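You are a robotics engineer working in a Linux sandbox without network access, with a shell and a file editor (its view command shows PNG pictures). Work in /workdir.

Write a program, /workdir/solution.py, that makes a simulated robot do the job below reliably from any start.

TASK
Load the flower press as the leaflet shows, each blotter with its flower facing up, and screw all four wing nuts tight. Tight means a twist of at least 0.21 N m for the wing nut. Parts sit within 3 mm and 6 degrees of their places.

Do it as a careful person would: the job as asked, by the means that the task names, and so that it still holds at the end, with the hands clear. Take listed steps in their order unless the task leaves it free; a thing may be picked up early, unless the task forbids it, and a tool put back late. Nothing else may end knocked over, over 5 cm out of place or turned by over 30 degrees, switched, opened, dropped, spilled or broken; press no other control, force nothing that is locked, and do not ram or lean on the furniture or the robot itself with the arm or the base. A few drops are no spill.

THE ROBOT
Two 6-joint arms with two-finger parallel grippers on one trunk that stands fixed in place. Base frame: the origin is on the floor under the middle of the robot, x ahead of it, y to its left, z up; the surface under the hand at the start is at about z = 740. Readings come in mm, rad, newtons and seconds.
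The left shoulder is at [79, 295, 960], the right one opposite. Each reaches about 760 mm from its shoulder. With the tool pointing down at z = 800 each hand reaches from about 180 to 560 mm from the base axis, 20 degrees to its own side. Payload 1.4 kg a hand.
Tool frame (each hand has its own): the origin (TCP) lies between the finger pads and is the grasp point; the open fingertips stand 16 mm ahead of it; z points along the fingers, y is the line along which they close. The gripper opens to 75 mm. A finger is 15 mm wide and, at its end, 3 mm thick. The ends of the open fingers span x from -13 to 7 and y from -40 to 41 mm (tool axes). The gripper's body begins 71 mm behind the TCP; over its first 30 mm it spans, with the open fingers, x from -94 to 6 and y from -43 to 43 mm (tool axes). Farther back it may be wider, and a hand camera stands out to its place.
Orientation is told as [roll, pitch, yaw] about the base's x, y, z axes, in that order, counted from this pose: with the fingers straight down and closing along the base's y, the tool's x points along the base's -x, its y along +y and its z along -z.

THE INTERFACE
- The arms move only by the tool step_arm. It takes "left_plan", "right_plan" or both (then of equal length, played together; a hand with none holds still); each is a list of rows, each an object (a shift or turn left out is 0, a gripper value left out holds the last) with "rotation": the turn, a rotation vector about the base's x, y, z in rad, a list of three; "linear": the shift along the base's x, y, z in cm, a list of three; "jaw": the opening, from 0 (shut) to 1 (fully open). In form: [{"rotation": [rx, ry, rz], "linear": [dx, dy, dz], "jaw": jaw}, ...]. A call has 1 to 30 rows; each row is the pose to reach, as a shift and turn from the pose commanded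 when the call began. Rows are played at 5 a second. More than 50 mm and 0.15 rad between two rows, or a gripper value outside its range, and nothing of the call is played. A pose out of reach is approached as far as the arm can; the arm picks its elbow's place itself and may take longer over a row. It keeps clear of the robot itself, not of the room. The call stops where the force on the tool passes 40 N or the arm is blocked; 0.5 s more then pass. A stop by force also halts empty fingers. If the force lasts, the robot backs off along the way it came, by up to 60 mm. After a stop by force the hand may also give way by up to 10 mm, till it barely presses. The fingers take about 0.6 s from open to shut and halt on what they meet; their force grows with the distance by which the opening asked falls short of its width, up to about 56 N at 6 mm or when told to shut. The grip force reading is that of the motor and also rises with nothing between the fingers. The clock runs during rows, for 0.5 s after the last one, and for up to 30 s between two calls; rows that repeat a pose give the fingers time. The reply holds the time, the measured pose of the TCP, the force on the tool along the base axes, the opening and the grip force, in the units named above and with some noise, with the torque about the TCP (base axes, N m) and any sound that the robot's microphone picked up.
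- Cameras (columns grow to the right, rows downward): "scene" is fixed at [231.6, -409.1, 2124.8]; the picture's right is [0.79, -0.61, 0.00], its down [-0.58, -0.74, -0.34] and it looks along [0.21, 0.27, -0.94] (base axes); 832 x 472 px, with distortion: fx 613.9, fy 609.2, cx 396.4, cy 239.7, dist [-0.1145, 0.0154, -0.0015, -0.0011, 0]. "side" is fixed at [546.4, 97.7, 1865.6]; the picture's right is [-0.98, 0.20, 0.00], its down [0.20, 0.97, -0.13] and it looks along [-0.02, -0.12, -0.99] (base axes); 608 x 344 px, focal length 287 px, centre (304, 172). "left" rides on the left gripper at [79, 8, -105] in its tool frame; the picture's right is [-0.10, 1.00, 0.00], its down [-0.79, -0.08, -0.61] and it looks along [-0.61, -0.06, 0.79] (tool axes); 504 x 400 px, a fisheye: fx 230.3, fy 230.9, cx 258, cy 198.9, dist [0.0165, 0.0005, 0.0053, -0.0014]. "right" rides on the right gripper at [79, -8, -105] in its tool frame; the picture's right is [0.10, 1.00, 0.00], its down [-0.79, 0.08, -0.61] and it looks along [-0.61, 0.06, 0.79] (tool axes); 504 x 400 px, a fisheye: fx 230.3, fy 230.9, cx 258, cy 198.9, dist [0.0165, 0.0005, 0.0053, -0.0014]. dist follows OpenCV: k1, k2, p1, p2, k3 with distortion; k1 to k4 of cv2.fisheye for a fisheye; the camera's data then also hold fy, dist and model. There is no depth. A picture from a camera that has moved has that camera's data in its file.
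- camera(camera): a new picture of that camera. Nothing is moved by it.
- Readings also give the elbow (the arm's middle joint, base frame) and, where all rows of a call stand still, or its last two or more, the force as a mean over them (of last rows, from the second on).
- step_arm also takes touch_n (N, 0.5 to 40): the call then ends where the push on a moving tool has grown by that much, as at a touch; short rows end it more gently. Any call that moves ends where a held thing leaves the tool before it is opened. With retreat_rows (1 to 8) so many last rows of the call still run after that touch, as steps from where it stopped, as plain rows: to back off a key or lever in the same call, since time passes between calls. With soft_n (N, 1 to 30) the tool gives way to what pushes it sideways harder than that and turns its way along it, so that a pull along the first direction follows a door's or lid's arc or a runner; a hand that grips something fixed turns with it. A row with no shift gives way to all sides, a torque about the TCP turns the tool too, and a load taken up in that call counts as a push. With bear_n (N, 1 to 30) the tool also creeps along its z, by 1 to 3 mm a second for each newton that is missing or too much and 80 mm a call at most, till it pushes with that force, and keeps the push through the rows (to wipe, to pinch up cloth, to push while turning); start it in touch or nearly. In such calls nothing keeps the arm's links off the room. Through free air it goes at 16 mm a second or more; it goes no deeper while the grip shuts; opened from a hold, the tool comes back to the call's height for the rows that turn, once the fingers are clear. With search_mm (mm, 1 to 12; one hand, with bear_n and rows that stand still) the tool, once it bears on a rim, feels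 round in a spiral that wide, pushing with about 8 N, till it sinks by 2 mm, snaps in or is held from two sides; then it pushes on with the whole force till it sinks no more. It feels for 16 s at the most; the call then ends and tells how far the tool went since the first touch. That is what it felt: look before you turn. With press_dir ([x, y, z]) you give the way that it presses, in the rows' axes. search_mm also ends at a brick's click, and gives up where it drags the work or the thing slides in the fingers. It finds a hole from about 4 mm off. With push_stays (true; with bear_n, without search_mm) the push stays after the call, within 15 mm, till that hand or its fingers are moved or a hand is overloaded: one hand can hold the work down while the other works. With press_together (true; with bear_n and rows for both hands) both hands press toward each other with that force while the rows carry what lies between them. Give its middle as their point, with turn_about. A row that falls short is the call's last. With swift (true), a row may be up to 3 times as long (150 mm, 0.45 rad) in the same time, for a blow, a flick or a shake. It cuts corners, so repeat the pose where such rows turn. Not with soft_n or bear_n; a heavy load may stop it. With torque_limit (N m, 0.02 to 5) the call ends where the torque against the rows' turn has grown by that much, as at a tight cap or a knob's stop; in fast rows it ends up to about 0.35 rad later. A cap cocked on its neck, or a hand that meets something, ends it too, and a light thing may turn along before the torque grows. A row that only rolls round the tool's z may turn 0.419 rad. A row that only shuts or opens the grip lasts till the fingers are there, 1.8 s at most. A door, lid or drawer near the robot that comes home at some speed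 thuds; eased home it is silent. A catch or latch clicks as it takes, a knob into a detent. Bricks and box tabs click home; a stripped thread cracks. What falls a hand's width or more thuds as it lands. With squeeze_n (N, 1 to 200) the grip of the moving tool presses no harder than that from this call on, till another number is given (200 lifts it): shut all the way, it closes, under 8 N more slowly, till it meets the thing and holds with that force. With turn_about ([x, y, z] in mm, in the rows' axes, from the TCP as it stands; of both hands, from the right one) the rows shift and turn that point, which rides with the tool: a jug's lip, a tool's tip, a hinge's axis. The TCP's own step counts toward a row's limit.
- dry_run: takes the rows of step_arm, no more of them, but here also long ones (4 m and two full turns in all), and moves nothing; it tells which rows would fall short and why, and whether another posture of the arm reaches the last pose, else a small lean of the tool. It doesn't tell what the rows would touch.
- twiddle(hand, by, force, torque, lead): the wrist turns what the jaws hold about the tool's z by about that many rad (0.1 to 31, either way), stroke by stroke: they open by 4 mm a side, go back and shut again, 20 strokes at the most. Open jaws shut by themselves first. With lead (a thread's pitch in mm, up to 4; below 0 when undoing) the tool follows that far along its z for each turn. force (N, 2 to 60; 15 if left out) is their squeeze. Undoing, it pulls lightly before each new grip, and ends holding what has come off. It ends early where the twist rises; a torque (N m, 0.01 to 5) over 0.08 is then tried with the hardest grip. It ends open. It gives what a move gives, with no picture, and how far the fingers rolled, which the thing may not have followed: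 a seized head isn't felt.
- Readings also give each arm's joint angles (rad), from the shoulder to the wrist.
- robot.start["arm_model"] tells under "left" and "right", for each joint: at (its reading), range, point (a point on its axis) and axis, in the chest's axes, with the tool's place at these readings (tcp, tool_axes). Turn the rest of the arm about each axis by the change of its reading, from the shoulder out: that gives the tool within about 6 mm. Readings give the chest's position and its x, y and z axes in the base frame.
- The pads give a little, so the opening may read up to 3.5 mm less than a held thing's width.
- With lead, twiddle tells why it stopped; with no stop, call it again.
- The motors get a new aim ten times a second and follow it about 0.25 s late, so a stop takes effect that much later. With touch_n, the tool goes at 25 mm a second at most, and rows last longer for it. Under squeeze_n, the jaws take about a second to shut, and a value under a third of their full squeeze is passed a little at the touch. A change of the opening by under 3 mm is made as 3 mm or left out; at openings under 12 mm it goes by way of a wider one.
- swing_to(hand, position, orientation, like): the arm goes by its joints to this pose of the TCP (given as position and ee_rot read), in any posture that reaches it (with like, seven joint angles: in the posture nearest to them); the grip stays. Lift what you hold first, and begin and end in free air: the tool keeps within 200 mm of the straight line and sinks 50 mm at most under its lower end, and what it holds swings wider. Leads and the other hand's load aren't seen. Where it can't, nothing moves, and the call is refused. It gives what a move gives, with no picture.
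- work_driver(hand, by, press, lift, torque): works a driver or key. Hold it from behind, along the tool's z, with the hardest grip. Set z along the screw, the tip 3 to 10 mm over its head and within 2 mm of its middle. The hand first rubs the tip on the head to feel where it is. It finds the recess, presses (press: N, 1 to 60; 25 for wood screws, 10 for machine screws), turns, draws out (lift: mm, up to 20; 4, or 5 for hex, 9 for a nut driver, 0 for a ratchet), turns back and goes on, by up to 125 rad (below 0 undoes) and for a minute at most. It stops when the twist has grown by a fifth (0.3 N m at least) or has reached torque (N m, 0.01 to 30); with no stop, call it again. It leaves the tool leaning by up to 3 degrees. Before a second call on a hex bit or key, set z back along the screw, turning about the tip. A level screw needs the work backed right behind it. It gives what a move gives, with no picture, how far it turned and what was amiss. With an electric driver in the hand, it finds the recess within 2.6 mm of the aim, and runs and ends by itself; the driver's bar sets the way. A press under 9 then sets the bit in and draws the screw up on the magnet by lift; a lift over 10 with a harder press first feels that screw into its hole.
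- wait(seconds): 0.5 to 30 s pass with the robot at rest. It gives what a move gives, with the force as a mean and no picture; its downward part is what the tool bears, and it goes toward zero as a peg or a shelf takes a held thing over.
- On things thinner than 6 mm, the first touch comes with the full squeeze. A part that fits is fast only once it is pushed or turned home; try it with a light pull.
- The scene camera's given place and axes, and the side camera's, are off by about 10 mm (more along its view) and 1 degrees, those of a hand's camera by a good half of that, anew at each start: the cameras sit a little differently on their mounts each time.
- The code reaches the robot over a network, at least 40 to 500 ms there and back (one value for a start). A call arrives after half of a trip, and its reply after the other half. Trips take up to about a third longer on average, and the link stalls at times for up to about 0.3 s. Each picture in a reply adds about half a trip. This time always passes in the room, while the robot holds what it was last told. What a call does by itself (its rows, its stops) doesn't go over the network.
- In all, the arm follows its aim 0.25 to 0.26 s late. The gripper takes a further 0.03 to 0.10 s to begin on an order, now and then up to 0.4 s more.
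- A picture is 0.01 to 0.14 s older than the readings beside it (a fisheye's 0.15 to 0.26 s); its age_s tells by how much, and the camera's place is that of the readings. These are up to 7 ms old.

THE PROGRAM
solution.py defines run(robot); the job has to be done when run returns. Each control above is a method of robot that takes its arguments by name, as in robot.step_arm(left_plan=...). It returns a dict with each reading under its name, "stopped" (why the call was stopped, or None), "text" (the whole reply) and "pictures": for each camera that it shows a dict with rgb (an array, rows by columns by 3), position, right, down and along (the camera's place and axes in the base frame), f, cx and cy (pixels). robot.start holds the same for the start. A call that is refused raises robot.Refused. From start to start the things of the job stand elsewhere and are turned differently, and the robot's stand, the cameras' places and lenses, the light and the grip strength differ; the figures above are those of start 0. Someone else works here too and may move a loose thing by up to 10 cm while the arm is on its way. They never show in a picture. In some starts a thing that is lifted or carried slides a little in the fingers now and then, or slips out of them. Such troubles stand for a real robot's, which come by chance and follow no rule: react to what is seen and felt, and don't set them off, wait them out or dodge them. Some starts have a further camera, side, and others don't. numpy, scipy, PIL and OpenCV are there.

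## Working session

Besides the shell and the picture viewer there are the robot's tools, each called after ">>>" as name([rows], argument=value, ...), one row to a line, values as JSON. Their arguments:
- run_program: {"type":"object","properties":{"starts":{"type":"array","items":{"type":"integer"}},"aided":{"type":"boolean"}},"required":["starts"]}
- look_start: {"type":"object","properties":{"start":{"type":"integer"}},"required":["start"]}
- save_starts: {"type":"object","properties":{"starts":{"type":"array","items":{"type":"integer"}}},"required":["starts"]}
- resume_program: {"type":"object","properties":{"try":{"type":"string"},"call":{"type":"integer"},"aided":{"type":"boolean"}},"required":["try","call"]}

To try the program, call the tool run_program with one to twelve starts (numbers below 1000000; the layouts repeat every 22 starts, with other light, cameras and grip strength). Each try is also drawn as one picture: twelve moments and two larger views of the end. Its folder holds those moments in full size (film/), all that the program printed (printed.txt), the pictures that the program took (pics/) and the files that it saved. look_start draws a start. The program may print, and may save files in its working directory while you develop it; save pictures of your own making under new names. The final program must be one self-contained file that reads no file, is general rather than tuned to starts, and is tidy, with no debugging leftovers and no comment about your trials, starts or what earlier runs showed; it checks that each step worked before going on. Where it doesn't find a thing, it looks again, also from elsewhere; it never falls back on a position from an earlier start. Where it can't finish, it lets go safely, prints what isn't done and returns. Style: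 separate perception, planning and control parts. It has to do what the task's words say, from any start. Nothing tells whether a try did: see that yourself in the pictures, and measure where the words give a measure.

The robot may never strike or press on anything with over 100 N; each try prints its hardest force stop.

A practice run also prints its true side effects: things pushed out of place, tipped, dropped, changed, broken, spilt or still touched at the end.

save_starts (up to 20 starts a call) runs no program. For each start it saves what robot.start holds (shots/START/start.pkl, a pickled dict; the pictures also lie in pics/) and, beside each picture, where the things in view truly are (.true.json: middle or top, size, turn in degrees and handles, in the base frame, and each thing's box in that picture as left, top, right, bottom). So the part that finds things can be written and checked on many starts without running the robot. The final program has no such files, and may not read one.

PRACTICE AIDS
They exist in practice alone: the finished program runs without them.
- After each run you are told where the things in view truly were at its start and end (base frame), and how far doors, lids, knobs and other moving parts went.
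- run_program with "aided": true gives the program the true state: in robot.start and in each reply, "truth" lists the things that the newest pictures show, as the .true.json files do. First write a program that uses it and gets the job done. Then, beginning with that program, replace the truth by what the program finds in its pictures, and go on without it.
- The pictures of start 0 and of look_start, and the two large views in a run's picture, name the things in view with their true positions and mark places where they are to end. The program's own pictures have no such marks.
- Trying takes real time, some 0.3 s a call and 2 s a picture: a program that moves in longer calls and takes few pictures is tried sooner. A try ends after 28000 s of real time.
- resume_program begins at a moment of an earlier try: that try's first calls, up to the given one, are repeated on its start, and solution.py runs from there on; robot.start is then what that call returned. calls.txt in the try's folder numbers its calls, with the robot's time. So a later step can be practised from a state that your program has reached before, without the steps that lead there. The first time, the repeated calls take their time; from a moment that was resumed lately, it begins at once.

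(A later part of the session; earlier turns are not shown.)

```bash
cd /workdir; cat src/p2_vision.py
```

```text
# ======================================================================================
# Perception: pictures, and fitting the shapes to the edges in them
# ======================================================================================

class View:
    """A hand camera's fisheye picture together with the pose it was taken from."""

    def __init__(self, picture, pose):
        self.rgb = picture["rgb"].astype(np.float32)
        self.focal = np.array([picture["f"], picture["fy"]])
        self.centre = np.array([picture["cx"], picture["cy"]])
        self.distortion = np.r_[np.asarray(picture["dist"])[3::-1], 1.0]
        self.size = np.array(self.rgb.shape[1::-1])
        self.pose = pose
        self.table_colour = np.array([190.0, 170.0, 135.0])
        self.fits = []

    @property
    def eye(self):
        return self.pose[:3, 3]

    def project(self, points):
        local = (points - self.eye) @ self.pose[:3, :3]
        radius = np.maximum(np.hypot(local[..., 0], local[..., 1]), 1e-9)
        angle = np.arctan2(radius, local[..., 2])
        bent = np.where(angle < 1.5, angle * np.polyval(self.distortion, angle ** 2), 10.0)
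        return self.centre + self.focal * local[..., :2] * (bent / radius)[..., None]

    def rays(self, pixels):
        flat = (pixels - self.centre) / self.focal
        bent = np.maximum(np.linalg.norm(flat, axis=-1), 1e-9)
        angle = bent
        for _ in range(6):
            angle = bent / np.polyval(self.distortion, angle ** 2)
        local = np.concatenate([flat * (np.sin(angle) / bent)[..., None], np.cos(angle)[..., None]], -1)
        return local @ self.pose[:3, :3].T

    def sensitivity(self, points):
        """Pixels that each point moves per mm along each axis (points by 2 by 3)."""
        return (self.project(points[:, None] + 0.01 * np.eye(3)) - self.project(points)[:, None]).swapaxes(1, 2) / 0.01

    def shows(self, pixels, margin=4):
        within = ((pixels > margin) & (pixels < self.size - 1 - margin)).all(-1)
        return within & (np.linalg.norm((pixels - self.centre) / self.focal, axis=-1) < 1.09)

    def sample(self, pixels, image=None):
        """The image's values at a two-dimensional array of pixel places."""
        places = pixels.astype(np.float32)
        return cv2.remap(self.rgb if image is None else image, places[..., 0], places[..., 1], cv2.INTER_CUBIC,
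                         borderMode=cv2.BORDER_REPLICATE)

    def likeness(self, colours, name, tolerance=1.0):
        """How well colours match a named one, from 0 to 1; brightness may differ more than hue."""
        gap = np.log(np.maximum(colours, 0) + 12) - np.log(self.table_colour * COLOURS[name] + 12)
        brightness = gap.mean(-1)
        hue = np.linalg.norm(gap - brightness[..., None], axis=-1)
        return np.exp(-0.5 * ((hue / (0.11 * tolerance)) ** 2 + (brightness / (0.4 * tolerance)) ** 2))


def unhidden(view, points, blockers):
    """Which points the camera sees past the blockers, each given as a pose and boxes."""
    reach = np.linalg.norm(points - view.eye, axis=1)
    directions = (points - view.eye) / reach[:, None]
    free = np.ones(len(points), bool)
    for pose, boxes in blockers:
        free &= first_hits(apply(inverse(pose), view.eye), directions @ pose[:3, :3], boxes) > reach - 0.6
    return free


class Probes:
    """Places where the model expects an edge in a picture, and the edges found near each of them."""

    CANDIDATES = 4

    def __init__(self, view, points, outward, tangent, colours, owners):
        self.view, self.points, self.colours, self.owners = view, points, colours, owners
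        self.pixels = view.project(points)
        sensitivity = view.sensitivity(points)
        along = np.einsum("nij,nj->ni", sensitivity, tangent)
        self.along = unit(along)
        across = self.along[:, ::-1] * [1, -1]
        self.across = across * np.sign(np.einsum("ni,nij,nj->n", across, sensitivity, outward))[:, None]
        self.gain = np.einsum("ni,nij->nj", self.across, sensitivity)
        self.weight = np.clip(np.linalg.norm(along, axis=1), 0.2, 1.0)
        self.offsets = self.quality = None

    def motion(self, pivot):
        """Pixels that each edge moves outward per unit of a twist about the pivot."""
        return np.hstack([self.gain, np.cross(self.points - pivot, self.gain)])

    def search(self, reach):
        """Finds the best steps from each face's own colour to another within so many pixels."""
        steps = np.arange(-reach - 2.5, reach + 2.51, 0.5)
        line = self.pixels[:, None] + self.across[:, None] * steps[:, None]
        profile = np.mean([self.view.sample(line + self.along[:, None] * side) for side in (-1.0, 0.0, 1.0)], 0)
        slope = np.linalg.norm(profile[:, 6:-4] - profile[:, 4:-6], axis=2)
        inside, outside = (profile[:, :-10] + profile[:, 2:-8]) / 2, (profile[:, 8:-2] + profile[:, 10:]) / 2
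        contrast = np.linalg.norm(inside - outside, axis=2) / (np.linalg.norm(inside + outside, axis=2) / 2 + 60)
        quality = np.zeros_like(slope)
        for name in set(self.colours):
            rows = self.colours == name
            tolerance = 1.7 if name in ("steel", "washer", "nut", "finger") else 1.0
            within, beyond = (self.view.likeness(side[rows], name, tolerance) for side in (inside, outside))
            quality[rows] = np.sqrt(within) * np.clip(0.6 + 2 * (within - beyond), 0.05, 1)
        quality *= np.clip((contrast - 0.03) / 0.15, 0, 1)
        before, after = np.roll(slope, 1, 1), np.roll(slope, -1, 1)
        quality *= (slope > before) & (slope >= after) & (slope > 0.4 * ndimage.maximum_filter1d(slope, 9, axis=1))
        quality[:, [0, -1]] = 0
        places = steps[5:-5] + 0.25 * (before - after) / np.minimum(before + after - 2 * slope, -1e-6)
        best = np.argsort(-quality, axis=1)[:, :self.CANDIDATES]
        self.quality = np.take_along_axis(quality, best, 1)
        self.offsets = np.where(self.quality > 0, np.take_along_axis(places, best, 1), 0)
        return self

    def match(self, predicted, scale):
        """For predicted offsets: the offset of the best edge near each, and how much it counts."""
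        weights = self.quality / (1 + ((self.offsets - predicted[..., None]) / scale) ** 2) ** 2
        return self.offsets[np.arange(len(self.offsets)), weights.argmax(-1)], weights.max(-1) * self.weight

    def best_guess(self, motion, starts=128):
        """The change that lays most edges on found ones, tried from many starting guesses.

        The motion is in pixels per standard deviation of independent unknowns, and so is the result.
        """
        directions = np.linalg.eigh(motion.T @ motion)[1][:, -10:]
        motion = motion @ directions
        guesses = 1.2 * np.random.default_rng(0).standard_normal((starts, motion.shape[1]))
        guesses[0] = 0
        for scale in (8, 6, 4, 3, 2, 1.5, 1.2, 1):
            targets, weights = self.match(guesses @ motion.T, scale)
            weighted = (weights / scale ** 2)[:, None] * motion.T
            guesses = np.linalg.solve(weighted @ motion + np.eye(motion.shape[1]), weighted @ targets[..., None])[..., 0]
        scores = self.match(guesses @ motion.T, 1.5)[1].sum(1) - 0.5 * (guesses ** 2).sum(1)
        return directions @ guesses[scores.argmax()]


def nut_outline(view, pose):
    """Points, outward ways and tangents along a wing nut's silhouette."""
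    parts = [apply(pose, part) for part in NUT_PARTS]
    pixels = [view.project(part).astype(np.float32) for part in parts]
    hulls = [cv2.convexHull(flat, returnPoints=False)[:, 0] for flat in pixels]
    for part, hull in zip(parts, hulls):
        corners = part[np.r_[hull, hull[0]]]
        lengths = np.r_[0, np.cumsum(np.linalg.norm(np.diff(corners, axis=0), axis=1))]
        places = np.arange(0.8, lengths[-1], 1.6)
        sides = np.searchsorted(lengths, places) - 1
        tangent = unit(corners[sides + 1] - corners[sides])
        points = corners[sides] + tangent * (places - lengths[sides])[:, None]
        outward = unit(np.cross(tangent, view.eye - points))
        outward *= np.sign(((points - part.mean(0)) * outward).sum(1))[:, None]
        keep = np.array([all(cv2.pointPolygonTest(flat[ring], pixel, False) < 0 for flat, ring in zip(pixels, hulls))
                         for pixel in view.project(points + outward).tolist()], bool)
        yield points[keep], outward[keep], tangent[keep]


def expected_edges(view, body):
    """Points, outward ways, tangents and colour of the body's edges that face the camera."""
    rotation = body.pose[:3, :3]
    for edges in body.edges:
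        points = apply(body.pose, edges.points * [1, body.squash, 1])
        outward, normal = edges.outward @ rotation.T, rotation @ edges.normal
        toward = unit(view.eye - points)
        keep = toward @ normal > 0.25
        if edges.needs_wall:
            keep &= (toward * outward).sum(1) > 0.3
        yield points[keep], outward[keep], np.cross(normal, outward[keep]), edges.colour
    if body.kind == "nut":
        for outline in nut_outline(view, body.pose):
            yield *outline, "nut"
    if body.kind == "base":
        axis = rotation[:, 2]
        for stud, side in itertools.product(STUDS, (-1, 1)):
            line = apply(body.pose, stud_tip(*stud)) - np.arange(2.5, STUD_TOP - BASE_HEIGHT - 2, 3.0)[:, None] * axis
            sideways = np.cross(axis, unit(view.eye - line))
            keep = np.linalg.norm(sideways, axis=1) > 0.2
            outward = side * unit(sideways[keep])
            yield line[keep] + STUD_RADIUS * outward, outward, np.tile(axis, (len(outward), 1)), "steel"


def lay_probes(view, bodies, blockers, farthest=430.0):
    """Probes on all the visible edges of the bodies; None if there are hardly any."""
    parts = [(points, outward, tangent, np.full(len(points), colour, object), np.full(len(points), index))
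             for index, body in enumerate(bodies) for points, outward, tangent, colour in expected_edges(view, body)]
    if not parts:
        return None
    columns = [np.concatenate(column) for column in zip(*parts)]
    keep = view.shows(view.project(columns[0])) & (np.linalg.norm(columns[0] - view.eye, axis=1) < farthest)
    points, outward = columns[0][keep], columns[1][keep]
    lifted = points + unit(view.eye - points) * np.where(columns[3][keep] == "steel", 6.0, 0.0)[:, None]
    keep[keep] = unhidden(view, lifted - 1.2 * outward, blockers) & unhidden(view, lifted + 1.2 * outward, blockers)
    return Probes(view, *(column[keep] for column in columns)) if keep.sum() >= 8 else None


def finger_probes(view, opening):
    """Probes on the fingers' outlines, for a view whose pose is given in the tool frame."""
    levels = np.arange(15.0, -42.0, -1.5)
    back, thickness = (np.interp(-levels, -FINGER_Z, values) for values in (FINGER_BACK, FINGER_THICKNESS))
    points, outward, tangent = [], [], []
    for side in (-1, 1):
        inner = side * opening / 2
        for x, y, sense in ((back, inner + 0 * levels, -side), (FINGER_FRONT + 0 * levels, inner + side * thickness, side)):
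            curve = np.stack([x, y, levels], 1)
            points.append(curve)
            tangent.append(unit(np.gradient(curve, axis=0)))
            outward.append(np.tile([0.0, sense, 0.0], (len(curve), 1)))
        points.append(np.tile([FINGER_FRONT, inner + side * FINGER_THICKNESS[0] / 2, FINGER_TIP], (6, 1)))
        tangent.append(np.tile([0.0, 1.0, 0.0], (6, 1)))
        outward.append(np.tile(UP, (6, 1)))
    points = np.concatenate(points)
    return Probes(view, points, np.concatenate(outward), np.concatenate(tangent),
                  np.full(len(points), "finger", object), np.zeros(len(points), int))


def fit_mount(shots, nominal):
    """The camera's true pose in the tool frame, from (picture, opening) shots of the empty fingers."""
    deviations = np.repeat([7.0, 0.008], 3)
    stiffness = np.diag(deviations ** -2)
    views = [View(picture, nominal) for picture, _ in shots]
    for view in views:
        view.table_colour = np.median(view.rgb[:view.size[1] // 4, view.size[0] // 4:-view.size[0] // 4], axis=(0, 1))
    probes = finger_probes(views[0], shots[0][1]).search(30)
    mount, swelling = nudged(nominal, deviations * probes.best_guess(-probes.motion(views[0].eye) * deviations)), 0.0
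    for scale in (4.0, 3.0, 2.0, 1.0, 0.7, 0.7):
        information, pull, support = np.zeros((7, 7)), np.zeros(7), []
        information[:6, :6], pull[:6] = stiffness, stiffness @ twist_between(mount, nominal)
        information[6, 6] = 4.0
        for view, (_, opening) in zip(views, shots):
            view.pose = mount
            probes = finger_probes(view, opening).search(8)
            motion = np.c_[-probes.motion(view.eye), np.ones(len(probes.points))]
            targets, weights = probes.match(np.full(len(motion), swelling), scale)
            information += motion.T * weights @ motion
            pull += motion.T @ (weights * targets)
            support.append(weights.mean())
        step = np.linalg.solve(information, pull)
        mount, swelling = nudged(mount, step[:6]), step[6]
    return mount, np.mean(support)
```

```bash
cd /workdir; cat src/p3_scene.py src/p5_control.py
```

```text
# ======================================================================================
# Perception: one estimate of the arms' errors and of all the things, refined by every picture
# ======================================================================================

class Arm:
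    """An arm's kinematics, and the learned difference between its readings and where the tool truly is."""

    # Rows: joint offsets, sag per N m, backlash, twist of the arm's root, twist of the tool, and what is
    # left over at the present posture.
    EXPECTED = np.array([[0] * 6, [0, 0.6e-3, 1e-3, 5e-3, 2e-3, 0], [-1.7e-3, -0.3e-3, 0.2e-3, 0.2e-3, -0.3e-3, -0.5e-3],
                         [0, 0, 0, 0, -0.012, 0], [0] * 6, [0] * 6], float)
    DEVIATION = np.array([[0.012, 0.02, 0.015, 0.05, 0.035, 0.05], [1e-5, 1e-3, 1e-3, 3e-3, 3e-3, 1e-5],
                          [0.6e-3, 0.3e-3, 0.3e-3, 0.3e-3, 0.5e-3, 0.4e-3], [9, 9, 9, 0.005, 0.012, 0.005],
                          [1.5, 1.5, 2.0, 0.006, 0.006, 0.006], [0.5, 0.5, 0.5, 0.0015, 0.0015, 0.0015]])
    LINK_WEIGHTS = np.array([0.0, 12.8, 9.8, 3.9, 3.9, 5.9])
    carrier = None

    def __init__(self, model, chest, block):
        joints = [index for index, axis in enumerate(model["axis"]) if np.any(axis)]
        self.at, self.limits = np.array(model["at"])[joints], np.array(model["range"])[joints]
        self.points, self.axes = np.array(model["point"])[joints] + chest, unit(np.array(model["axis"])[joints])
        self.tool_at = squared_up(make_pose(np.array(model["tcp"]) + chest, np.array(model["tool_axes"]).T))
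        self.block, self.errors = block, self.EXPECTED.copy()
        self.angles, self.slack = self.at.copy(), np.zeros(6)
        self.opening, self.mount = FULL_OPENING, None
        self.pose = self.true_pose(self.angles)
        self._lay_out()

    def forward(self, angles):
        """The tool's pose and the joints' points and axes at these angles."""
        moved, points, axes = np.eye(4), [], []
        for point, axis, change in zip(self.points, self.axes, angles - self.at):
            points.append(apply(moved, point))
            axes.append(moved[:3, :3] @ axis)
            rotation = turn(axis * change)
            moved = moved @ make_pose(point - rotation @ point, rotation)
        return moved @ self.tool_at, np.array(points), np.array(axes)

    def _lay_out(self):
        """Measures the links with the arm straight ahead and the tool down, for the inverse kinematics."""
        angles = self.at.copy()
        for _ in range(6):
            tool, points, axes = self.forward(angles)
            angles[0] += np.arctan2(axes[1, 0], axes[1, 1]) * axes[0, 2]
            angles[3:] += np.linalg.solve(axes[3:].T, turn_between(tool, TOOL_DOWN)) * (abs(axes[1, 0]) < 1e-3)
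        wrist = points[5] + axes[5] * (axes[5] @ (points[4] - points[5]))
        self.straight, self.senses = angles, np.sign(axes.sum(1))
        self.wrist_in_tool = apply(inverse(tool), wrist)
        in_plane = np.vstack([points[:4], wrist]) @ [1, 0, -1j]
        self.links = np.diff(in_plane)

    def inverse(self, pose):
        """Angles that put the tool at the pose, and the room left to the limits (below 0: out of reach)."""
        wrist = apply(pose, self.wrist_in_tool) - self.points[0]
        bearing = np.arctan2(wrist[1], wrist[0])
        pitch, roll, spin = Rotation.from_matrix(turn(-UP * bearing) @ pose[:3, :3] @ TOOL_DOWN).as_euler("YXZ")
        root, upper, lower, last = self.links
        span = np.hypot(*wrist[:2]) - 1j * wrist[2] - root - last * np.exp(1j * pitch)
        cosine = (abs(span) ** 2 - abs(upper) ** 2 - abs(lower) ** 2) / (2 * abs(upper * lower))
        elbow = np.arccos(np.clip(cosine, -1, 1)) - np.angle(lower / upper)
        shoulder = np.angle(span / (upper + lower * np.exp(1j * elbow)))
        angles = self.straight + self.senses * [bearing, shoulder, elbow, pitch - shoulder - elbow, roll, spin]
        stretch = (abs(upper) + abs(lower) - abs(span)) / 200
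        return angles, min(stretch, (angles - self.limits[:, 0]).min(), (self.limits[:, 1] - angles).min())

    def deflection(self, angles):
        """How far each joint truly stands from its reading."""
        tool, points, axes = self.forward(angles)
        middles = np.array([points[0], points[1:3].mean(0), points[2:4].mean(0), points[4], points[5],
                            points[5] + 50 * tool[:3, 2]])
        levers = np.triu(np.ones((6, 6)))[..., None] * (middles[None] - points[:, None])
        torques = (np.cross(np.einsum("jlk,l->jk", levers, self.LINK_WEIGHTS), -UP) * axes).sum(1) / 1000
        return self.errors[0] + self.errors[1] * torques + self.errors[2] * self.slack

    def _root_and_tip(self):
        root = make_pose(self.points[0])
        return nudged(root, self.errors[3]) @ inverse(root), nudged(np.eye(4), self.errors[4] + self.errors[5])

    def true_pose(self, angles):
        root, tip = self._root_and_tip()
        return root @ self.forward(angles + self.deflection(angles))[0] @ tip

    def angles_for(self, pose):
        """Readings at which the tool truly is at the pose, and the room left to the limits."""
        root, tip = self._root_and_tip()
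        angles, room = self.inverse(inverse(root) @ pose @ inverse(tip))
        angles = angles - self.deflection(angles - self.errors[0])
        return angles, min(room, self.inverse(self.forward(angles)[0])[1])

    def set_angles(self, angles):
        self.slack = np.clip(self.slack + (angles - self.angles) / 0.003, -1, 1)
        self.angles = angles
        self.pose = self.true_pose(angles)

    @property
    def position(self):
        return self.pose[:3, 3]

    def shape(self):
        return self.pose, hand_boxes(self.opening)

    def state(self):
        return self.errors

    def restore(self, state, change):
        self.errors = state + change.reshape(6, 6)
        self.pose = self.true_pose(self.angles)

    def twist_per_change(self):
        state, pose, columns = self.errors, self.pose, []
        for step in np.diag(self.DEVIATION.ravel() * 0.01):
            self.restore(state, step)
            columns.append(twist_between(pose, self.pose) / step.sum())
        self.errors, self.pose = state, pose
        return np.array(columns).T


class Scene:
    """The arms and the things found so far, with the joint covariance of all their states."""

    def __init__(self, start):
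        self.covariance = np.zeros((0, 0))
        self.bodies = []
        self.arms = {name: Arm(start["arm_model"][name], np.array(start["chest position"]),
                               self._new_block(np.diag(Arm.DEVIATION.ravel() ** 2))) for name in ("left", "right")}

    def _new_block(self, covariance):
        size = len(self.covariance)
        self.covariance = np.pad(self.covariance, (0, len(covariance)))
        self.covariance[size:, size:] = covariance
        return slice(size, size + len(covariance))

    def add(self, kind, pose, covariance, carrier=None):
        self.bodies.append(Body(kind, pose, carrier, self._new_block(covariance)))
        return self.bodies[-1]

    def reset(self, body, pose, covariance, carrier=None):
        """Gives a body a new pose and carrier, with a covariance in the base's axes, and forgets the old."""
        body.put(pose, carrier)
        self.covariance[body.block] = self.covariance[:, body.block] = 0
        self.loosen(body, covariance)

    def loosen(self, body, covariance):
        axes = body.twist_per_change()
        self.covariance[body.block, body.block] += axes.T @ covariance @ axes

    def arm_moved(self, arm, angles):
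        """Takes new joint readings; what was learned for the old posture alone fades."""
        kept = np.exp(-np.linalg.norm(angles - arm.angles) / 0.4) * 0.97 if np.abs(angles - arm.angles).max() > 1.5e-3 else 1
        local = slice(arm.block.stop - 6, arm.block.stop)
        self.covariance[local] *= kept
        self.covariance[:, local] *= kept
        self.covariance[local, local] += np.diag((1 - kept ** 2) * Arm.DEVIATION[5] ** 2)
        arm.errors = arm.errors * np.array([1, 1, 1, 1, 1, kept])[:, None]
        arm.set_angles(angles)

    def of_kind(self, *kinds):
        return [body for body in self.bodies if body.kind in kinds]

    def riding_on(self, *carriers):
        """The given bodies and all that ride on them."""
        return [body for body in self.bodies if any(link in carriers for link in body.chain())]

    def blockers(self, arm):
        return [(body.pose, body.boxes) for body in self.bodies] + [arm.shape()]

    def view_from(self, arm, picture):
        """The picture as a view, with its reference colour taken from the bare table in it."""
        view = View(picture, arm.pose @ arm.mount)
        across = np.arange(-260.0, 261.0, 13.0)
        points = np.stack(np.meshgrid(view.eye[0] + 60 + across, view.eye[1] + across, [TABLE_Z]), -1).reshape(-1, 3)
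        points = points[view.shows(view.project(points))]
        points = points[unhidden(view, points + UP, self.blockers(arm))]
        colours = view.sample(view.project(points)[None])[0] if len(points) else np.zeros((0, 3))
        woody = (colours[:, 0] > colours[:, 2] * 0.95) & (colours[:, 1] > 70)
        if woody.sum() > 20:
            view.table_colour = np.median(colours[woody], axis=0)
        return view

    def absorb(self, view, arm, bodies, least_support=0.4):
        """Refines the estimate by these bodies' edges in the view, and notes how well each is borne out.

        Nothing changes, and the result is False, if the picture bears out too few of the edges.
        """
        members = list(self.arms.values()) + self.bodies
        states = [member.state() for member in members]
        values, vectors = np.linalg.eigh(self.covariance)
        root = vectors * np.sqrt(np.maximum(values, 0))
        arm_twists = arm.twist_per_change()

        def settle(guess):
            change = root @ guess
            for member, state in zip(members, states):
                member.restore(state, change[member.block])
            view.pose = arm.pose @ arm.mount

        def linearise():
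            probes = lay_probes(view, bodies, self.blockers(arm))
            if probes is None:
                return None, None
            motion = np.zeros((len(probes.points), len(root)))
            motion[:, arm.block] = -probes.motion(arm.position) @ arm_twists
            for index in np.unique(probes.owners):
                rows = probes.owners == index
                for link in bodies[index].chain():
                    twists = arm_twists if link is arm else link.twist_per_change()
                    motion[rows, link.block] += probes.motion(link.position)[rows] @ twists
            return probes, motion @ root

        for body in bodies:
            body.seen = body.support = 0.0
        guess = np.zeros(len(root))
        probes, motion = linearise()
        if probes is not None:
            doubt = np.percentile(np.linalg.norm(motion, axis=1), 80)
            if doubt > 0.8:
                guess = probes.search(int(min(4 + 3 * doubt, 45))).best_guess(motion)
        for scales in ((2.5, 1.8), (1.3, 1.0), (0.8, 0.7, 0.7)):
            settle(guess)
            probes, motion = linearise()
            if probes is None:
                settle(0 * guess)
                return False
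            probes.search(5)
            start = motion @ guess
            for scale in scales:
                targets, weights = probes.match(motion @ guess - start, scale)
                information = motion.T * weights @ motion + np.eye(len(root))
                guess = np.linalg.solve(information, motion.T @ (weights * (targets + start)))

        weights = probes.match(motion @ guess - start, 1.5)[1]
        for index, body in enumerate(bodies):
            body.seen = probes.weight[probes.owners == index].sum()
            body.support = weights[probes.owners == index].sum() / max(body.seen, 1e-9)
        view.fits.append((probes, weights))
        if weights.sum() < least_support * probes.weight.sum():
            settle(0 * guess)
            return False
        settle(guess)
        self.covariance = root @ np.linalg.solve(information, root.T)
        return True


# ======================================================================================
# Control: one hand's moves, grips and looks
# ======================================================================================

class Hand:
    """Drives one arm by the poses its tool is truly to have, and feeds the scene with its readings and pictures."""

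    ROWS_PER_CALL = 30

    def __init__(self, robot, scene, name):
        self.robot, self.scene, self.name, self.arm = robot, scene, name, scene.arms[name]
        self.side = 1 if name == "left" else -1
        self.take_in(robot.start)
        self.commanded = self.reading
        picture = robot.start["pictures"][name]
        camera = make_pose(picture["position"], np.array([picture["right"], picture["down"], picture["along"]]).T)
        self.arm.mount = squared_up(inverse(self.reading) @ camera)

    @property
    def pose(self):
        return self.arm.pose

    def take_in(self, reply):
        rotation = Rotation.from_euler("xyz", reply[self.name + "_ee_rot"]).as_matrix() @ TOOL_DOWN
        self.reading = make_pose(reply[self.name + "_position"], rotation)
        self.force = np.array(reply[self.name + "_force"])
        self.stopped = reply.get("stopped")
        self.arm.opening = reply[self.name + "_width"]
        self.scene.arm_moved(self.arm, self.arm.inverse(self.reading)[0])

    def play(self, commands, opening=None, **options):
        """Plays poses, given as the readings they are to bring; False if they were cut short."""
        for first in range(0, len(commands), self.ROWS_PER_CALL):
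            part = commands[first:first + self.ROWS_PER_CALL]
            twists = [twist_between(self.commanded, command) for command in part]
            rows = [{"linear": (twist[:3] / 10).tolist(), "rotation": twist[3:].tolist()} for twist in twists]
            if opening is not None:
                rows[0]["jaw"] = float(np.clip(opening / FULL_OPENING, 0, 1))
            self.take_in(self.robot.step_arm(**{self.name + "_plan": rows}, **options))
            self.commanded = self.reading if self.stopped else part[-1]
            if self.stopped:
                return False
        return True

    def reading_for(self, pose):
        return self.arm.forward(self.arm.angles_for(pose)[0])[0]

    def _glide(self, ends, speed, hold, **options):
        commands = [self.commanded]
        for end in ends:
            start = commands[-1]
            twist = twist_between(start, end)
            rows = int(np.ceil(max(np.linalg.norm(twist[:3]) / speed, np.linalg.norm(twist[3:]) / 0.13, 1)))
            commands += [nudged(start, twist * (row + 1) / rows) for row in range(rows)]
        return self.play(commands[1:] + commands[-1:] * hold, **options)

    def move(self, *poses, speed=30.0, hold=1, **options):
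        """Moves straight from pose to pose, at so many mm a row."""
        return self._glide([self.reading_for(pose) for pose in poses], speed, hold, **options)

    def step(self, *poses, speed=10.0, hold=1, **options):
        """Like move, but keeps the present lag behind the command, which suits short ways."""
        lag = twist_between(self.reading, self.commanded)
        return self._glide([nudged(self.reading_for(pose), lag) for pose in poses], speed, hold, **options)

    def set_opening(self, opening, **options):
        return self.play([self.commanded] * 2, opening, **options)

    def picture(self):
        return self.robot.camera(camera=self.name)["pictures"][self.name]

    def look(self, bodies=None):
        self.view = self.scene.view_from(self.arm, self.picture())
        return self.scene.absorb(self.view, self.arm, self.scene.bodies if bodies is None else bodies)

    def calibrate_camera(self):
        shots = []
        for opening in (34.0, 46.0, 60.0, FULL_OPENING):
            self.set_opening(opening)
            shots.append((self.picture(), self.arm.opening))
        self.arm.mount, support = fit_mount(shots, self.arm.mount)
        return support
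```

```bash
cd /workdir; cat rig.py; cat build.py sv.py d1.py d2.py d3.py dev.py devtruth.py
```

```text
"""dev rig: logging robot wrapper, checkpoints"""
import sys, pickle, time, os
sys.path.insert(0,'/workdir')
from dev import *
class Rec:
    def __init__(self,robot,verbose=False):
        self.r=robot; self.start=robot.start; self.Refused=robot.Refused; self.n=0; self.log=[]; self.verbose=verbose; self.last=robot.start
    def __getattr__(self,k):
        f=getattr(self.r,k)
        def g(**kw):
            rep=f(**kw); self.n+=1
            if k!='camera' and k!='dry_run': self.last=rep
            else: self.lastpic=rep
            self.log.append((self.n,k,kw,{a:b for a,b in rep.items() if a!='pictures'}))
            extra=[l for l in rep['text'].split('\n') if not l.startswith(('left','right','chest','clock','head'))]
            if k!='camera' and (extra or rep.get('stopped')): print('   #',self.n,k,rep.get('stopped'),extra)
            return rep
        return g
def save(name,R,*state):
    hs=[x for x in state if isinstance(x,Hand)]
    for h in hs: h.robot=None; h.view=None
    pickle.dump((R.n,state),open(name+'.pkl','wb'))
    for h in hs: h.robot=R
    print('checkpoint',name,'call',R.n)
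def restore(path,robot):
    n,state=pickle.load(open('/workdir/runs/'+path+'.pkl','rb')); R=Rec(robot); R.n=n
    for h in state:
        if isinstance(h,Hand): h.robot=R; h.take_in(robot.start)
    return (R,)+state
def tool(p,yaw=0,tilt=0,bearing=None):
    """tool down, yawed, then leaned outward along bearing"""
    b=yaw if bearing is None else bearing
    return make_pose(p,turn(np.array([np.sin(b),-np.cos(b),0])*tilt)@turn(UP*yaw)@TOOL_DOWN)
def lean_for(h,p,yaw=0,margin=0.06):
    b=np.arctan2(*(np.array(p)-h.arm.points[0])[1::-1])
    for t in np.arange(0,0.8,0.02):
        if h.arm.angles_for(tool(p,yaw,t,b))[1]>margin: return tool(p,yaw,t,b)
    raise Exception('unreachable %s'%p)
def boot(robot):
    R=Rec(robot); sc=truth_scene(Scene(R.start),R.start['truth'],3)
    L,Rt=Hand(R,sc,'left'),Hand(R,sc,'right')
    for h in (L,Rt):
        h.move(tool([460,250*h.side,900],0,0.25)); print('mount support',h.calibrate_camera()); print(h.look())
        h.move(tool([420,330*h.side,880],0.4*h.side,0.1)); print(h.look())
        h.move(tool([420,130*h.side,880],-0.2*h.side,0.1)); print(h.look())
        h.move(tool([330,330*h.side,900],0,0)); print(h.look())
    return R,sc,L,Rt
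shots=[]
def snap(h,tag=''):
    ok=h.look(); im=draw(h.view,2.0); cv2.putText(im,f'{h.robot.n} {tag}',(8,24),0,0.8,(255,255,255),2); cv2.imwrite(f'snap_{h.robot.n:04d}.png',im)
    shots.append((h.robot.n,tag,h.robot.lastpic['pictures'][h.name],h.view.pose,h.pose,h.arm.opening,[(b.kind,b.pose) for b in h.scene.bodies],h.robot.lastpic.get('truth')))
    return ok
def dump(R): pickle.dump((shots,R.log),open('log.pkl','wb'))
def tr(R,name,near=None):
    T=[t for t in getattr(R,'lastpic',R.last).get('truth',[]) if name in t['name']]
    if near is not None: T=sorted(T,key=lambda t:np.linalg.norm(np.array(t['centre'])-near))[:1]
    return [(t['centre'],t['yaw'],t['tilt']) for t in T]
def err(h,g): return twist_between(g,h.pose)*[1,1,1,57.3,57.3,57.3]
def settle(h,g,tol=1.0,n=4):
    for i in range(n):
        if np.abs(err(h,g)[:3]).max()<tol: break
        h.step(g)
def pitched(h,frame,local,extra=0,margin=0.05,least=0):
    """tool over a body's frame, pitched until reachable"""
    for t in np.arange(least,0.8,0.02):
        g=frame@tool(local,0,t)@make_pose([extra,0,0])
        if min(h.arm.angles_for(shifted(g,[0,0,z]))[1] for z in (0,40))>margin: return g,t
    raise Exception('unreachable')
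def pick_plate(h,body,squeeze=10):
    sc=h.scene; th=THICKNESS[body.kind]
    _,t=pitched(h,body.pose,[0,0,12])
    goal=lambda: body.pose@tool([0,0,-th/2-3],0,t)@make_pose([0,0,-16])
    h.move(shifted(h.pose,[0,0,max(0,860-h.pose[2,3])]),shifted(goal(),[0,0,80]),opening=60); snap(h,'over')
    h.move(shifted(goal(),[0,0,25])); snap(h,'near'); settle(h,shifted(goal(),[0,0,22]),1.5)
    h.step(goal(),speed=8); settle(h,goal(),1.2); snap(h,'at'); print('tilt',t,'grasp err',err(h,goal()))
    h.set_opening(0,squeeze_n=squeeze); print('width',h.arm.opening,h.robot.last[h.name+'_grasp_force'])
    sc.reset(body,body.pose,spread(1.5,1,0.02,0.03),h.arm)
    h.move(shifted(h.pose,[0,0,25]),speed=8); snap(h,'lifted'); print('lifted',body.local[:3,3],body.support,h.arm.opening,tr(h.robot,'',body.position),body.position,np.degrees(lean_of(body.pose)))
def holes(body,base,stack):
    z=-THICKNESS[body.kind]/2
    return np.array([apply(inverse(base.pose)@body.pose,[e*58,0,z])-stud_tip(stack,e) for e in (-1,1)])
def refresh(sc):
    for b in sc.bodies:
        b.boxes,b.edges=shape_of(b.kind); b.squash=getattr(b,'squash',1.0)
def put_plate(h,body,base,stack,height):
    sc=h.scene; th=THICKNESS[body.kind]; R=h.robot
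    if body.kind=='felt': body.squash=(h.arm.opening+0.4)/46
    goal=lambda z: base.pose@level_pose(0,44*stack,68+th/2+z,0)@inverse(body.local)
    def look(tag):
        sc.loosen(body,spread(.2,.2,.004,.002)); sc.loosen(base,spread(.2,1e-3,1e-5,.002)); ok=snap(h,tag); print(R.n,tag,ok,'holes',holes(body,base,stack).ravel(),'sup %.2f %.2f'%(body.support,base.support),'F',h.force); return holes(body,base,stack)
    h.move(shifted(h.pose,[0,0,60]),goal(25),speed=25); look('above')
    h.move(goal(8)); look('hover')
    for attempt in range(8):
        for i in range(5):
            h.step(goal(2.5)); e=look('hover')
            if np.linalg.norm(e[:,:2],axis=1).max()<0.9 and e[:,2].min()>0.5: break
        h.step(goal(-6),speed=3); e=look('down')
        if e[:,2].max()<-2: break
    else: raise Exception('no go')
    h.step(goal(height-68+5),speed=6); look('seated')
    h.set_opening(56); body.squash=1; sc.reset(body,base.pose@level_pose(0,44*stack,height+th/2,0),spread(.4,1,.003,.005),base)
    h.move(shifted(h.pose,[0,0,80])); snap(h,'left'); print(body.support,body.local[:3,3],tr(R,'',body.position),tr(R,'base'))
def park(h): h.move(shifted(h.pose,[0,0,max(0,860-h.pose[2,3])]),tool([330,330*h.side,900],0,0))
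def pick_nut(h,w,squeeze=15):
    sc=h.scene; R=h.robot
    fr=lambda: level_pose(*w.position,wrap(yaw_of(w.pose),np.pi)); _,t=pitched(h,fr(),[0,0,12],margin=0.03)
    goal=lambda: fr()@tool([0,0,4],0,t)@make_pose([1,0,-9])
    h.move(shifted(h.pose,[0,0,max(0,860-h.pose[2,3])]),shifted(goal(),[0,0,80]),opening=42); snap(h,'over')
    h.move(shifted(goal(),[0,0,26])); snap(h,'near'); settle(h,shifted(goal(),[0,0,20]),1.5)
    h.step(goal(),speed=8); settle(h,goal(),1.0); snap(h,'at'); print('tilt',t,'grasp err',err(h,goal()))
    h.set_opening(0,squeeze_n=squeeze); print('width',h.arm.opening,h.robot.last[h.name+'_grasp_force'])
    sc.reset(w,w.pose,spread(.5,.3,0.02,0.05),h.arm)
    h.move(shifted(h.pose,[0,0,25]),speed=8); snap(h,'lifted'); print('lifted',w.local[:3,3],w.support,h.arm.opening,tr(R,'nut',w.position),w.position,np.degrees(lean_of(w.pose)))
def roll(h,angle,dz=0,rate=0.4,hold=1,**kw):
    n=int(np.ceil(abs(angle)/rate)); c=h.commanded
    cs=[c@make_pose([0,0,dz*(i+1)/n],turn(UP*angle*(i+1)/n)) for i in range(n)]
    return h.play(cs+cs[-1:]*hold,**kw)
import glob,sys
def source(pattern='p*'): return ''.join(open(f).read() for f in sorted(glob.glob(f'/workdir/src/{pattern}.py')))
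if __name__=='__main__':
    s=source()
    open('/workdir/lib.py','w').write(s)
    if len(sys.argv)>1:
        extra=''.join('\n\n'+open(f).read() for f in sys.argv[1:] if f!='final')
        open('/workdir/solution.py','w').write(s.rstrip()+'\n'+extra)
import pickle,glob
from dev import *
def load(s): return pickle.load(open(glob.glob(f'/workdir/runs/01[67]_start{s}/survey.pkl')[0],'rb'))
ALL=[0,1,2,3,4,5,7,9,10,11,12,13,14,15,16,17,18,19,21]
from sv import *
import time
# truth-initialised fit on the survey, to have camera poses + colour statistics
def replay(s):
    S,D=load(s); sc=Scene(S)
    class Rb: start=S
    H={n:Hand(Rb,sc,n) for n in('left','right')}
    for n,h in H.items():
        h.arm.mount,sup=fit_mount([(d['picture'],d['reply'][n+'_width']) for d in D if d['hand']==n and d['tag']=='cal'],h.arm.mount)
        h.sup=sup
    return S,D,sc,H
if __name__=='__main__':
    out={}
    for s in ALL:
        S,D,sc,H=replay(s); truth=[dict(t) for t in S['truth']]
        plates=[t for t in truth if t['size'][1]==140]
        # undo displaced boards
        for side in (1,-1):
            ts=sorted([t for t in plates if t['centre'][1]*side>0 and 'board' not in t['name']],key=lambda t:t['centre'][1]*side)
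            b=[t for t in plates if t['centre'][1]*side>0 and 'board' in t['name']][0]
            b['centre']=list(np.array(ts[0]['centre'])-(np.array(ts[-1]['centre'])-ts[0]['centre'])/3)
        truth_scene(sc,truth,1); res=[]; views=[]; t0=time.time()
        for d in D:
            if d['tag']!='survey': continue
            h=H[d['hand']]; h.take_in(d['reply']); v=sc.view_from(h.arm,d['picture']); ok=sc.absorb(v,h.arm,sc.bodies)
            p,w=v.fits[-1] if v.fits else (None,None)
            res.append('%s%.2f'%('' if ok else '!',w.sum()/p.weight.sum()) if p else '-')
        for d in D:
            if d['tag']!='survey': continue
            h=H[d['hand']]; h.take_in(d['reply']); v=sc.view_from(h.arm,d['picture']); sc.absorb(v,h.arm,sc.bodies); v.fits=[]; v.rgb=v.rgb.astype(np.uint8); views.append((v,h.arm.pose))
        out[s]=(views,[(b.kind,b.pose) for b in sc.bodies],[t for d in D for t in d['truth']])
        print(s,'mount %.2f %.2f'%(H['left'].sup,H['right'].sup),' '.join(res),'%.2fs'%((time.time()-t0)/28),flush=True)
    pickle.dump(out,open('fitted.pkl','wb'))
from sv import *
F=pickle.load(open('fitted.pkl','rb'))
def crop(v,p,r=28,n=84):
    c=v.project(np.array([p],float))[0]; s=np.linalg.norm(v.sensitivity(np.array([p],float))[0],axis=1).max()
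    g=np.linspace(-r,r,n)*s; px=np.stack(np.meshgrid(c[0]-g,c[1]-g),-1); return v.sample(px,v.rgb.astype(np.float32))
if __name__=='__main__':
    rows=[];rows2=[]
    for s in ALL[::2]:
        views,bodies,truth=F[s]; trays=[p for k,p in bodies if k=='tray']; ims=[]
        for vi,tr in ((0,0),(5,0),(7,1),(12,1)):
            v=views[vi][0]
            for x in (-60,-20,60): ims.append((crop(v,apply(trays[tr],[x,SMALL_PARTS_Y,13])),v.table_colour))
        rows.append(np.hstack([i for i,_ in ims]))
        def f(im,t):
            l=np.log(np.maximum(im,0)+8)-np.log(t+8); a=l[...,1]-l[...,2]; b=l[...,0]-l[...,1]
            return np.stack([np.clip(128+b*250,0,255),np.clip(a*400,0,255),0*a],-1)
        rows2.append(np.hstack([f(*i) for i in ims[3:9]]))
    cv2.imwrite('v/a.png',np.hstack([np.clip(np.vstack(rows),0,255),np.vstack(rows2)])[...,::-1].astype(np.uint8))
from sv import *
import sys
F=pickle.load(open('fitted.pkl','rb'))
def mosaic(s,step=2.0,z=746,xr=(260,760),yr=(-640,660)):
    views,bodies,truth=F[s]
    P=np.stack(np.meshgrid(np.arange(xr[1],xr[0],-step),np.arange(yr[1],yr[0],-step),[z],indexing='ij'),-1)[:,:,0]
    best=np.zeros(P.shape[:2]); out=np.zeros(P.shape); br=np.zeros(P.shape[:2])
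    for v,tp in views:
        px=v.project(P); g=np.stack(np.meshgrid(np.arange(0,504,4.),np.arange(0,400,4.)),-1)
        hit=np.isfinite(first_hits(apply(inverse(tp),v.eye),v.rays(g).reshape(-1,3)@tp[:3,:3],hand_boxes(75))).reshape(g.shape[:2])
        m=cv2.resize(cv2.dilate(hit.astype(np.float32),np.ones((5,5))),(504,400))
        d=P-v.eye; w=v.shows(px)*(v.sample(px,m)<0.2)*np.abs(d[...,2])/np.linalg.norm(d,axis=-1)**3
        im=v.sample(px,v.rgb.astype(np.float32))/v.table_colour*[190,170,135]
        k=w>best; out[k]=im[k]; best[k]=w[k]
    return np.clip(out,0,255).astype(np.uint8)[...,::-1].copy()
if __name__=='__main__':
    ims=[]
    for s in map(int,sys.argv[1].split(',')):
        m=mosaic(s,1.7); cv2.putText(m,str(s),(5,25),0,0.9,(0,0,255),2); ims.append(m)
    sheet(ims,2)
import lib
from lib import *
import common as C, pickle
np.set_printoptions(precision=2,suppress=True,linewidth=200)
def given(S,h):
    return inverse(make_pose(S[h+'_position'],C.rot(S[h+'_ee_rot'])))@C.camT(S['pictures'][h])
def draw(view,s=2.0):
    im=cv2.resize(view.rgb.astype(np.uint8)[...,::-1],None,fx=s,fy=s,interpolation=cv2.INTER_CUBIC)
    for p,ws in view.fits:
        for u,w in zip(p.pixels,ws/p.weight):
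            cv2.circle(im,tuple((((u+.5)*s-.5)*8).round().astype(int).tolist()),8,(0,255,0) if w>0.4 else (0,200,255) if w>0.12 else (0,0,255),-1,cv2.LINE_AA,3)
    return im
def sheet(ims,n,name='v/a.png'):
    while len(ims)%n: ims.append(ims[0]*0)
    cv2.imwrite('/workdir/'+name,np.vstack([np.hstack(ims[i:i+n]) for i in range(0,len(ims),n)]))
exec(open('/workdir/devtruth.py').read())
def truth_scene(sc,truth,loose=0.5):
    T0=[t for t in truth if t['size'][1]==140]
    for side in (1,-1):
        ts=sorted([t for t in T0 if t['centre'][1]*side>0],key=lambda t:t['centre'][1]*side); P=np.array([t['centre'][:2] for t in ts]); d=unit(P[-1]-P[0])
        c=P.mean(0)-d*(FIRST_PLATE_Y+132); tr=sc.add('tray',level_pose(*c,740,np.arctan2(d[1],d[0])-np.pi/2),spread(loose,1e-3,1e-5,loose/150))
        for k,t in enumerate(ts):
            kind=t['name'].split()[0]; kind='board' if kind=='press' else kind
            sc.add(kind,level_pose(*apply(tr.pose,[0,FIRST_PLATE_Y+66*k,13+THICKNESS[kind]/2]),wrap(yaw_of(tr.pose),np.pi)),spread(.1,.05,2e-4,1e-3),tr)
        for x in (-20,20): sc.add('washer',tr.pose@level_pose(x,SMALL_PARTS_Y,14,0),spread(.5,.05,2e-4,5e-4),tr)
    b=[t for t in truth if t['name']=='press base'][0]
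    sc.add('base',level_pose(*b['centre'][:2],740,np.radians(b['yaw']+90)),spread(max(loose,.5),1e-3,1e-5,0.01))
    return sc
```

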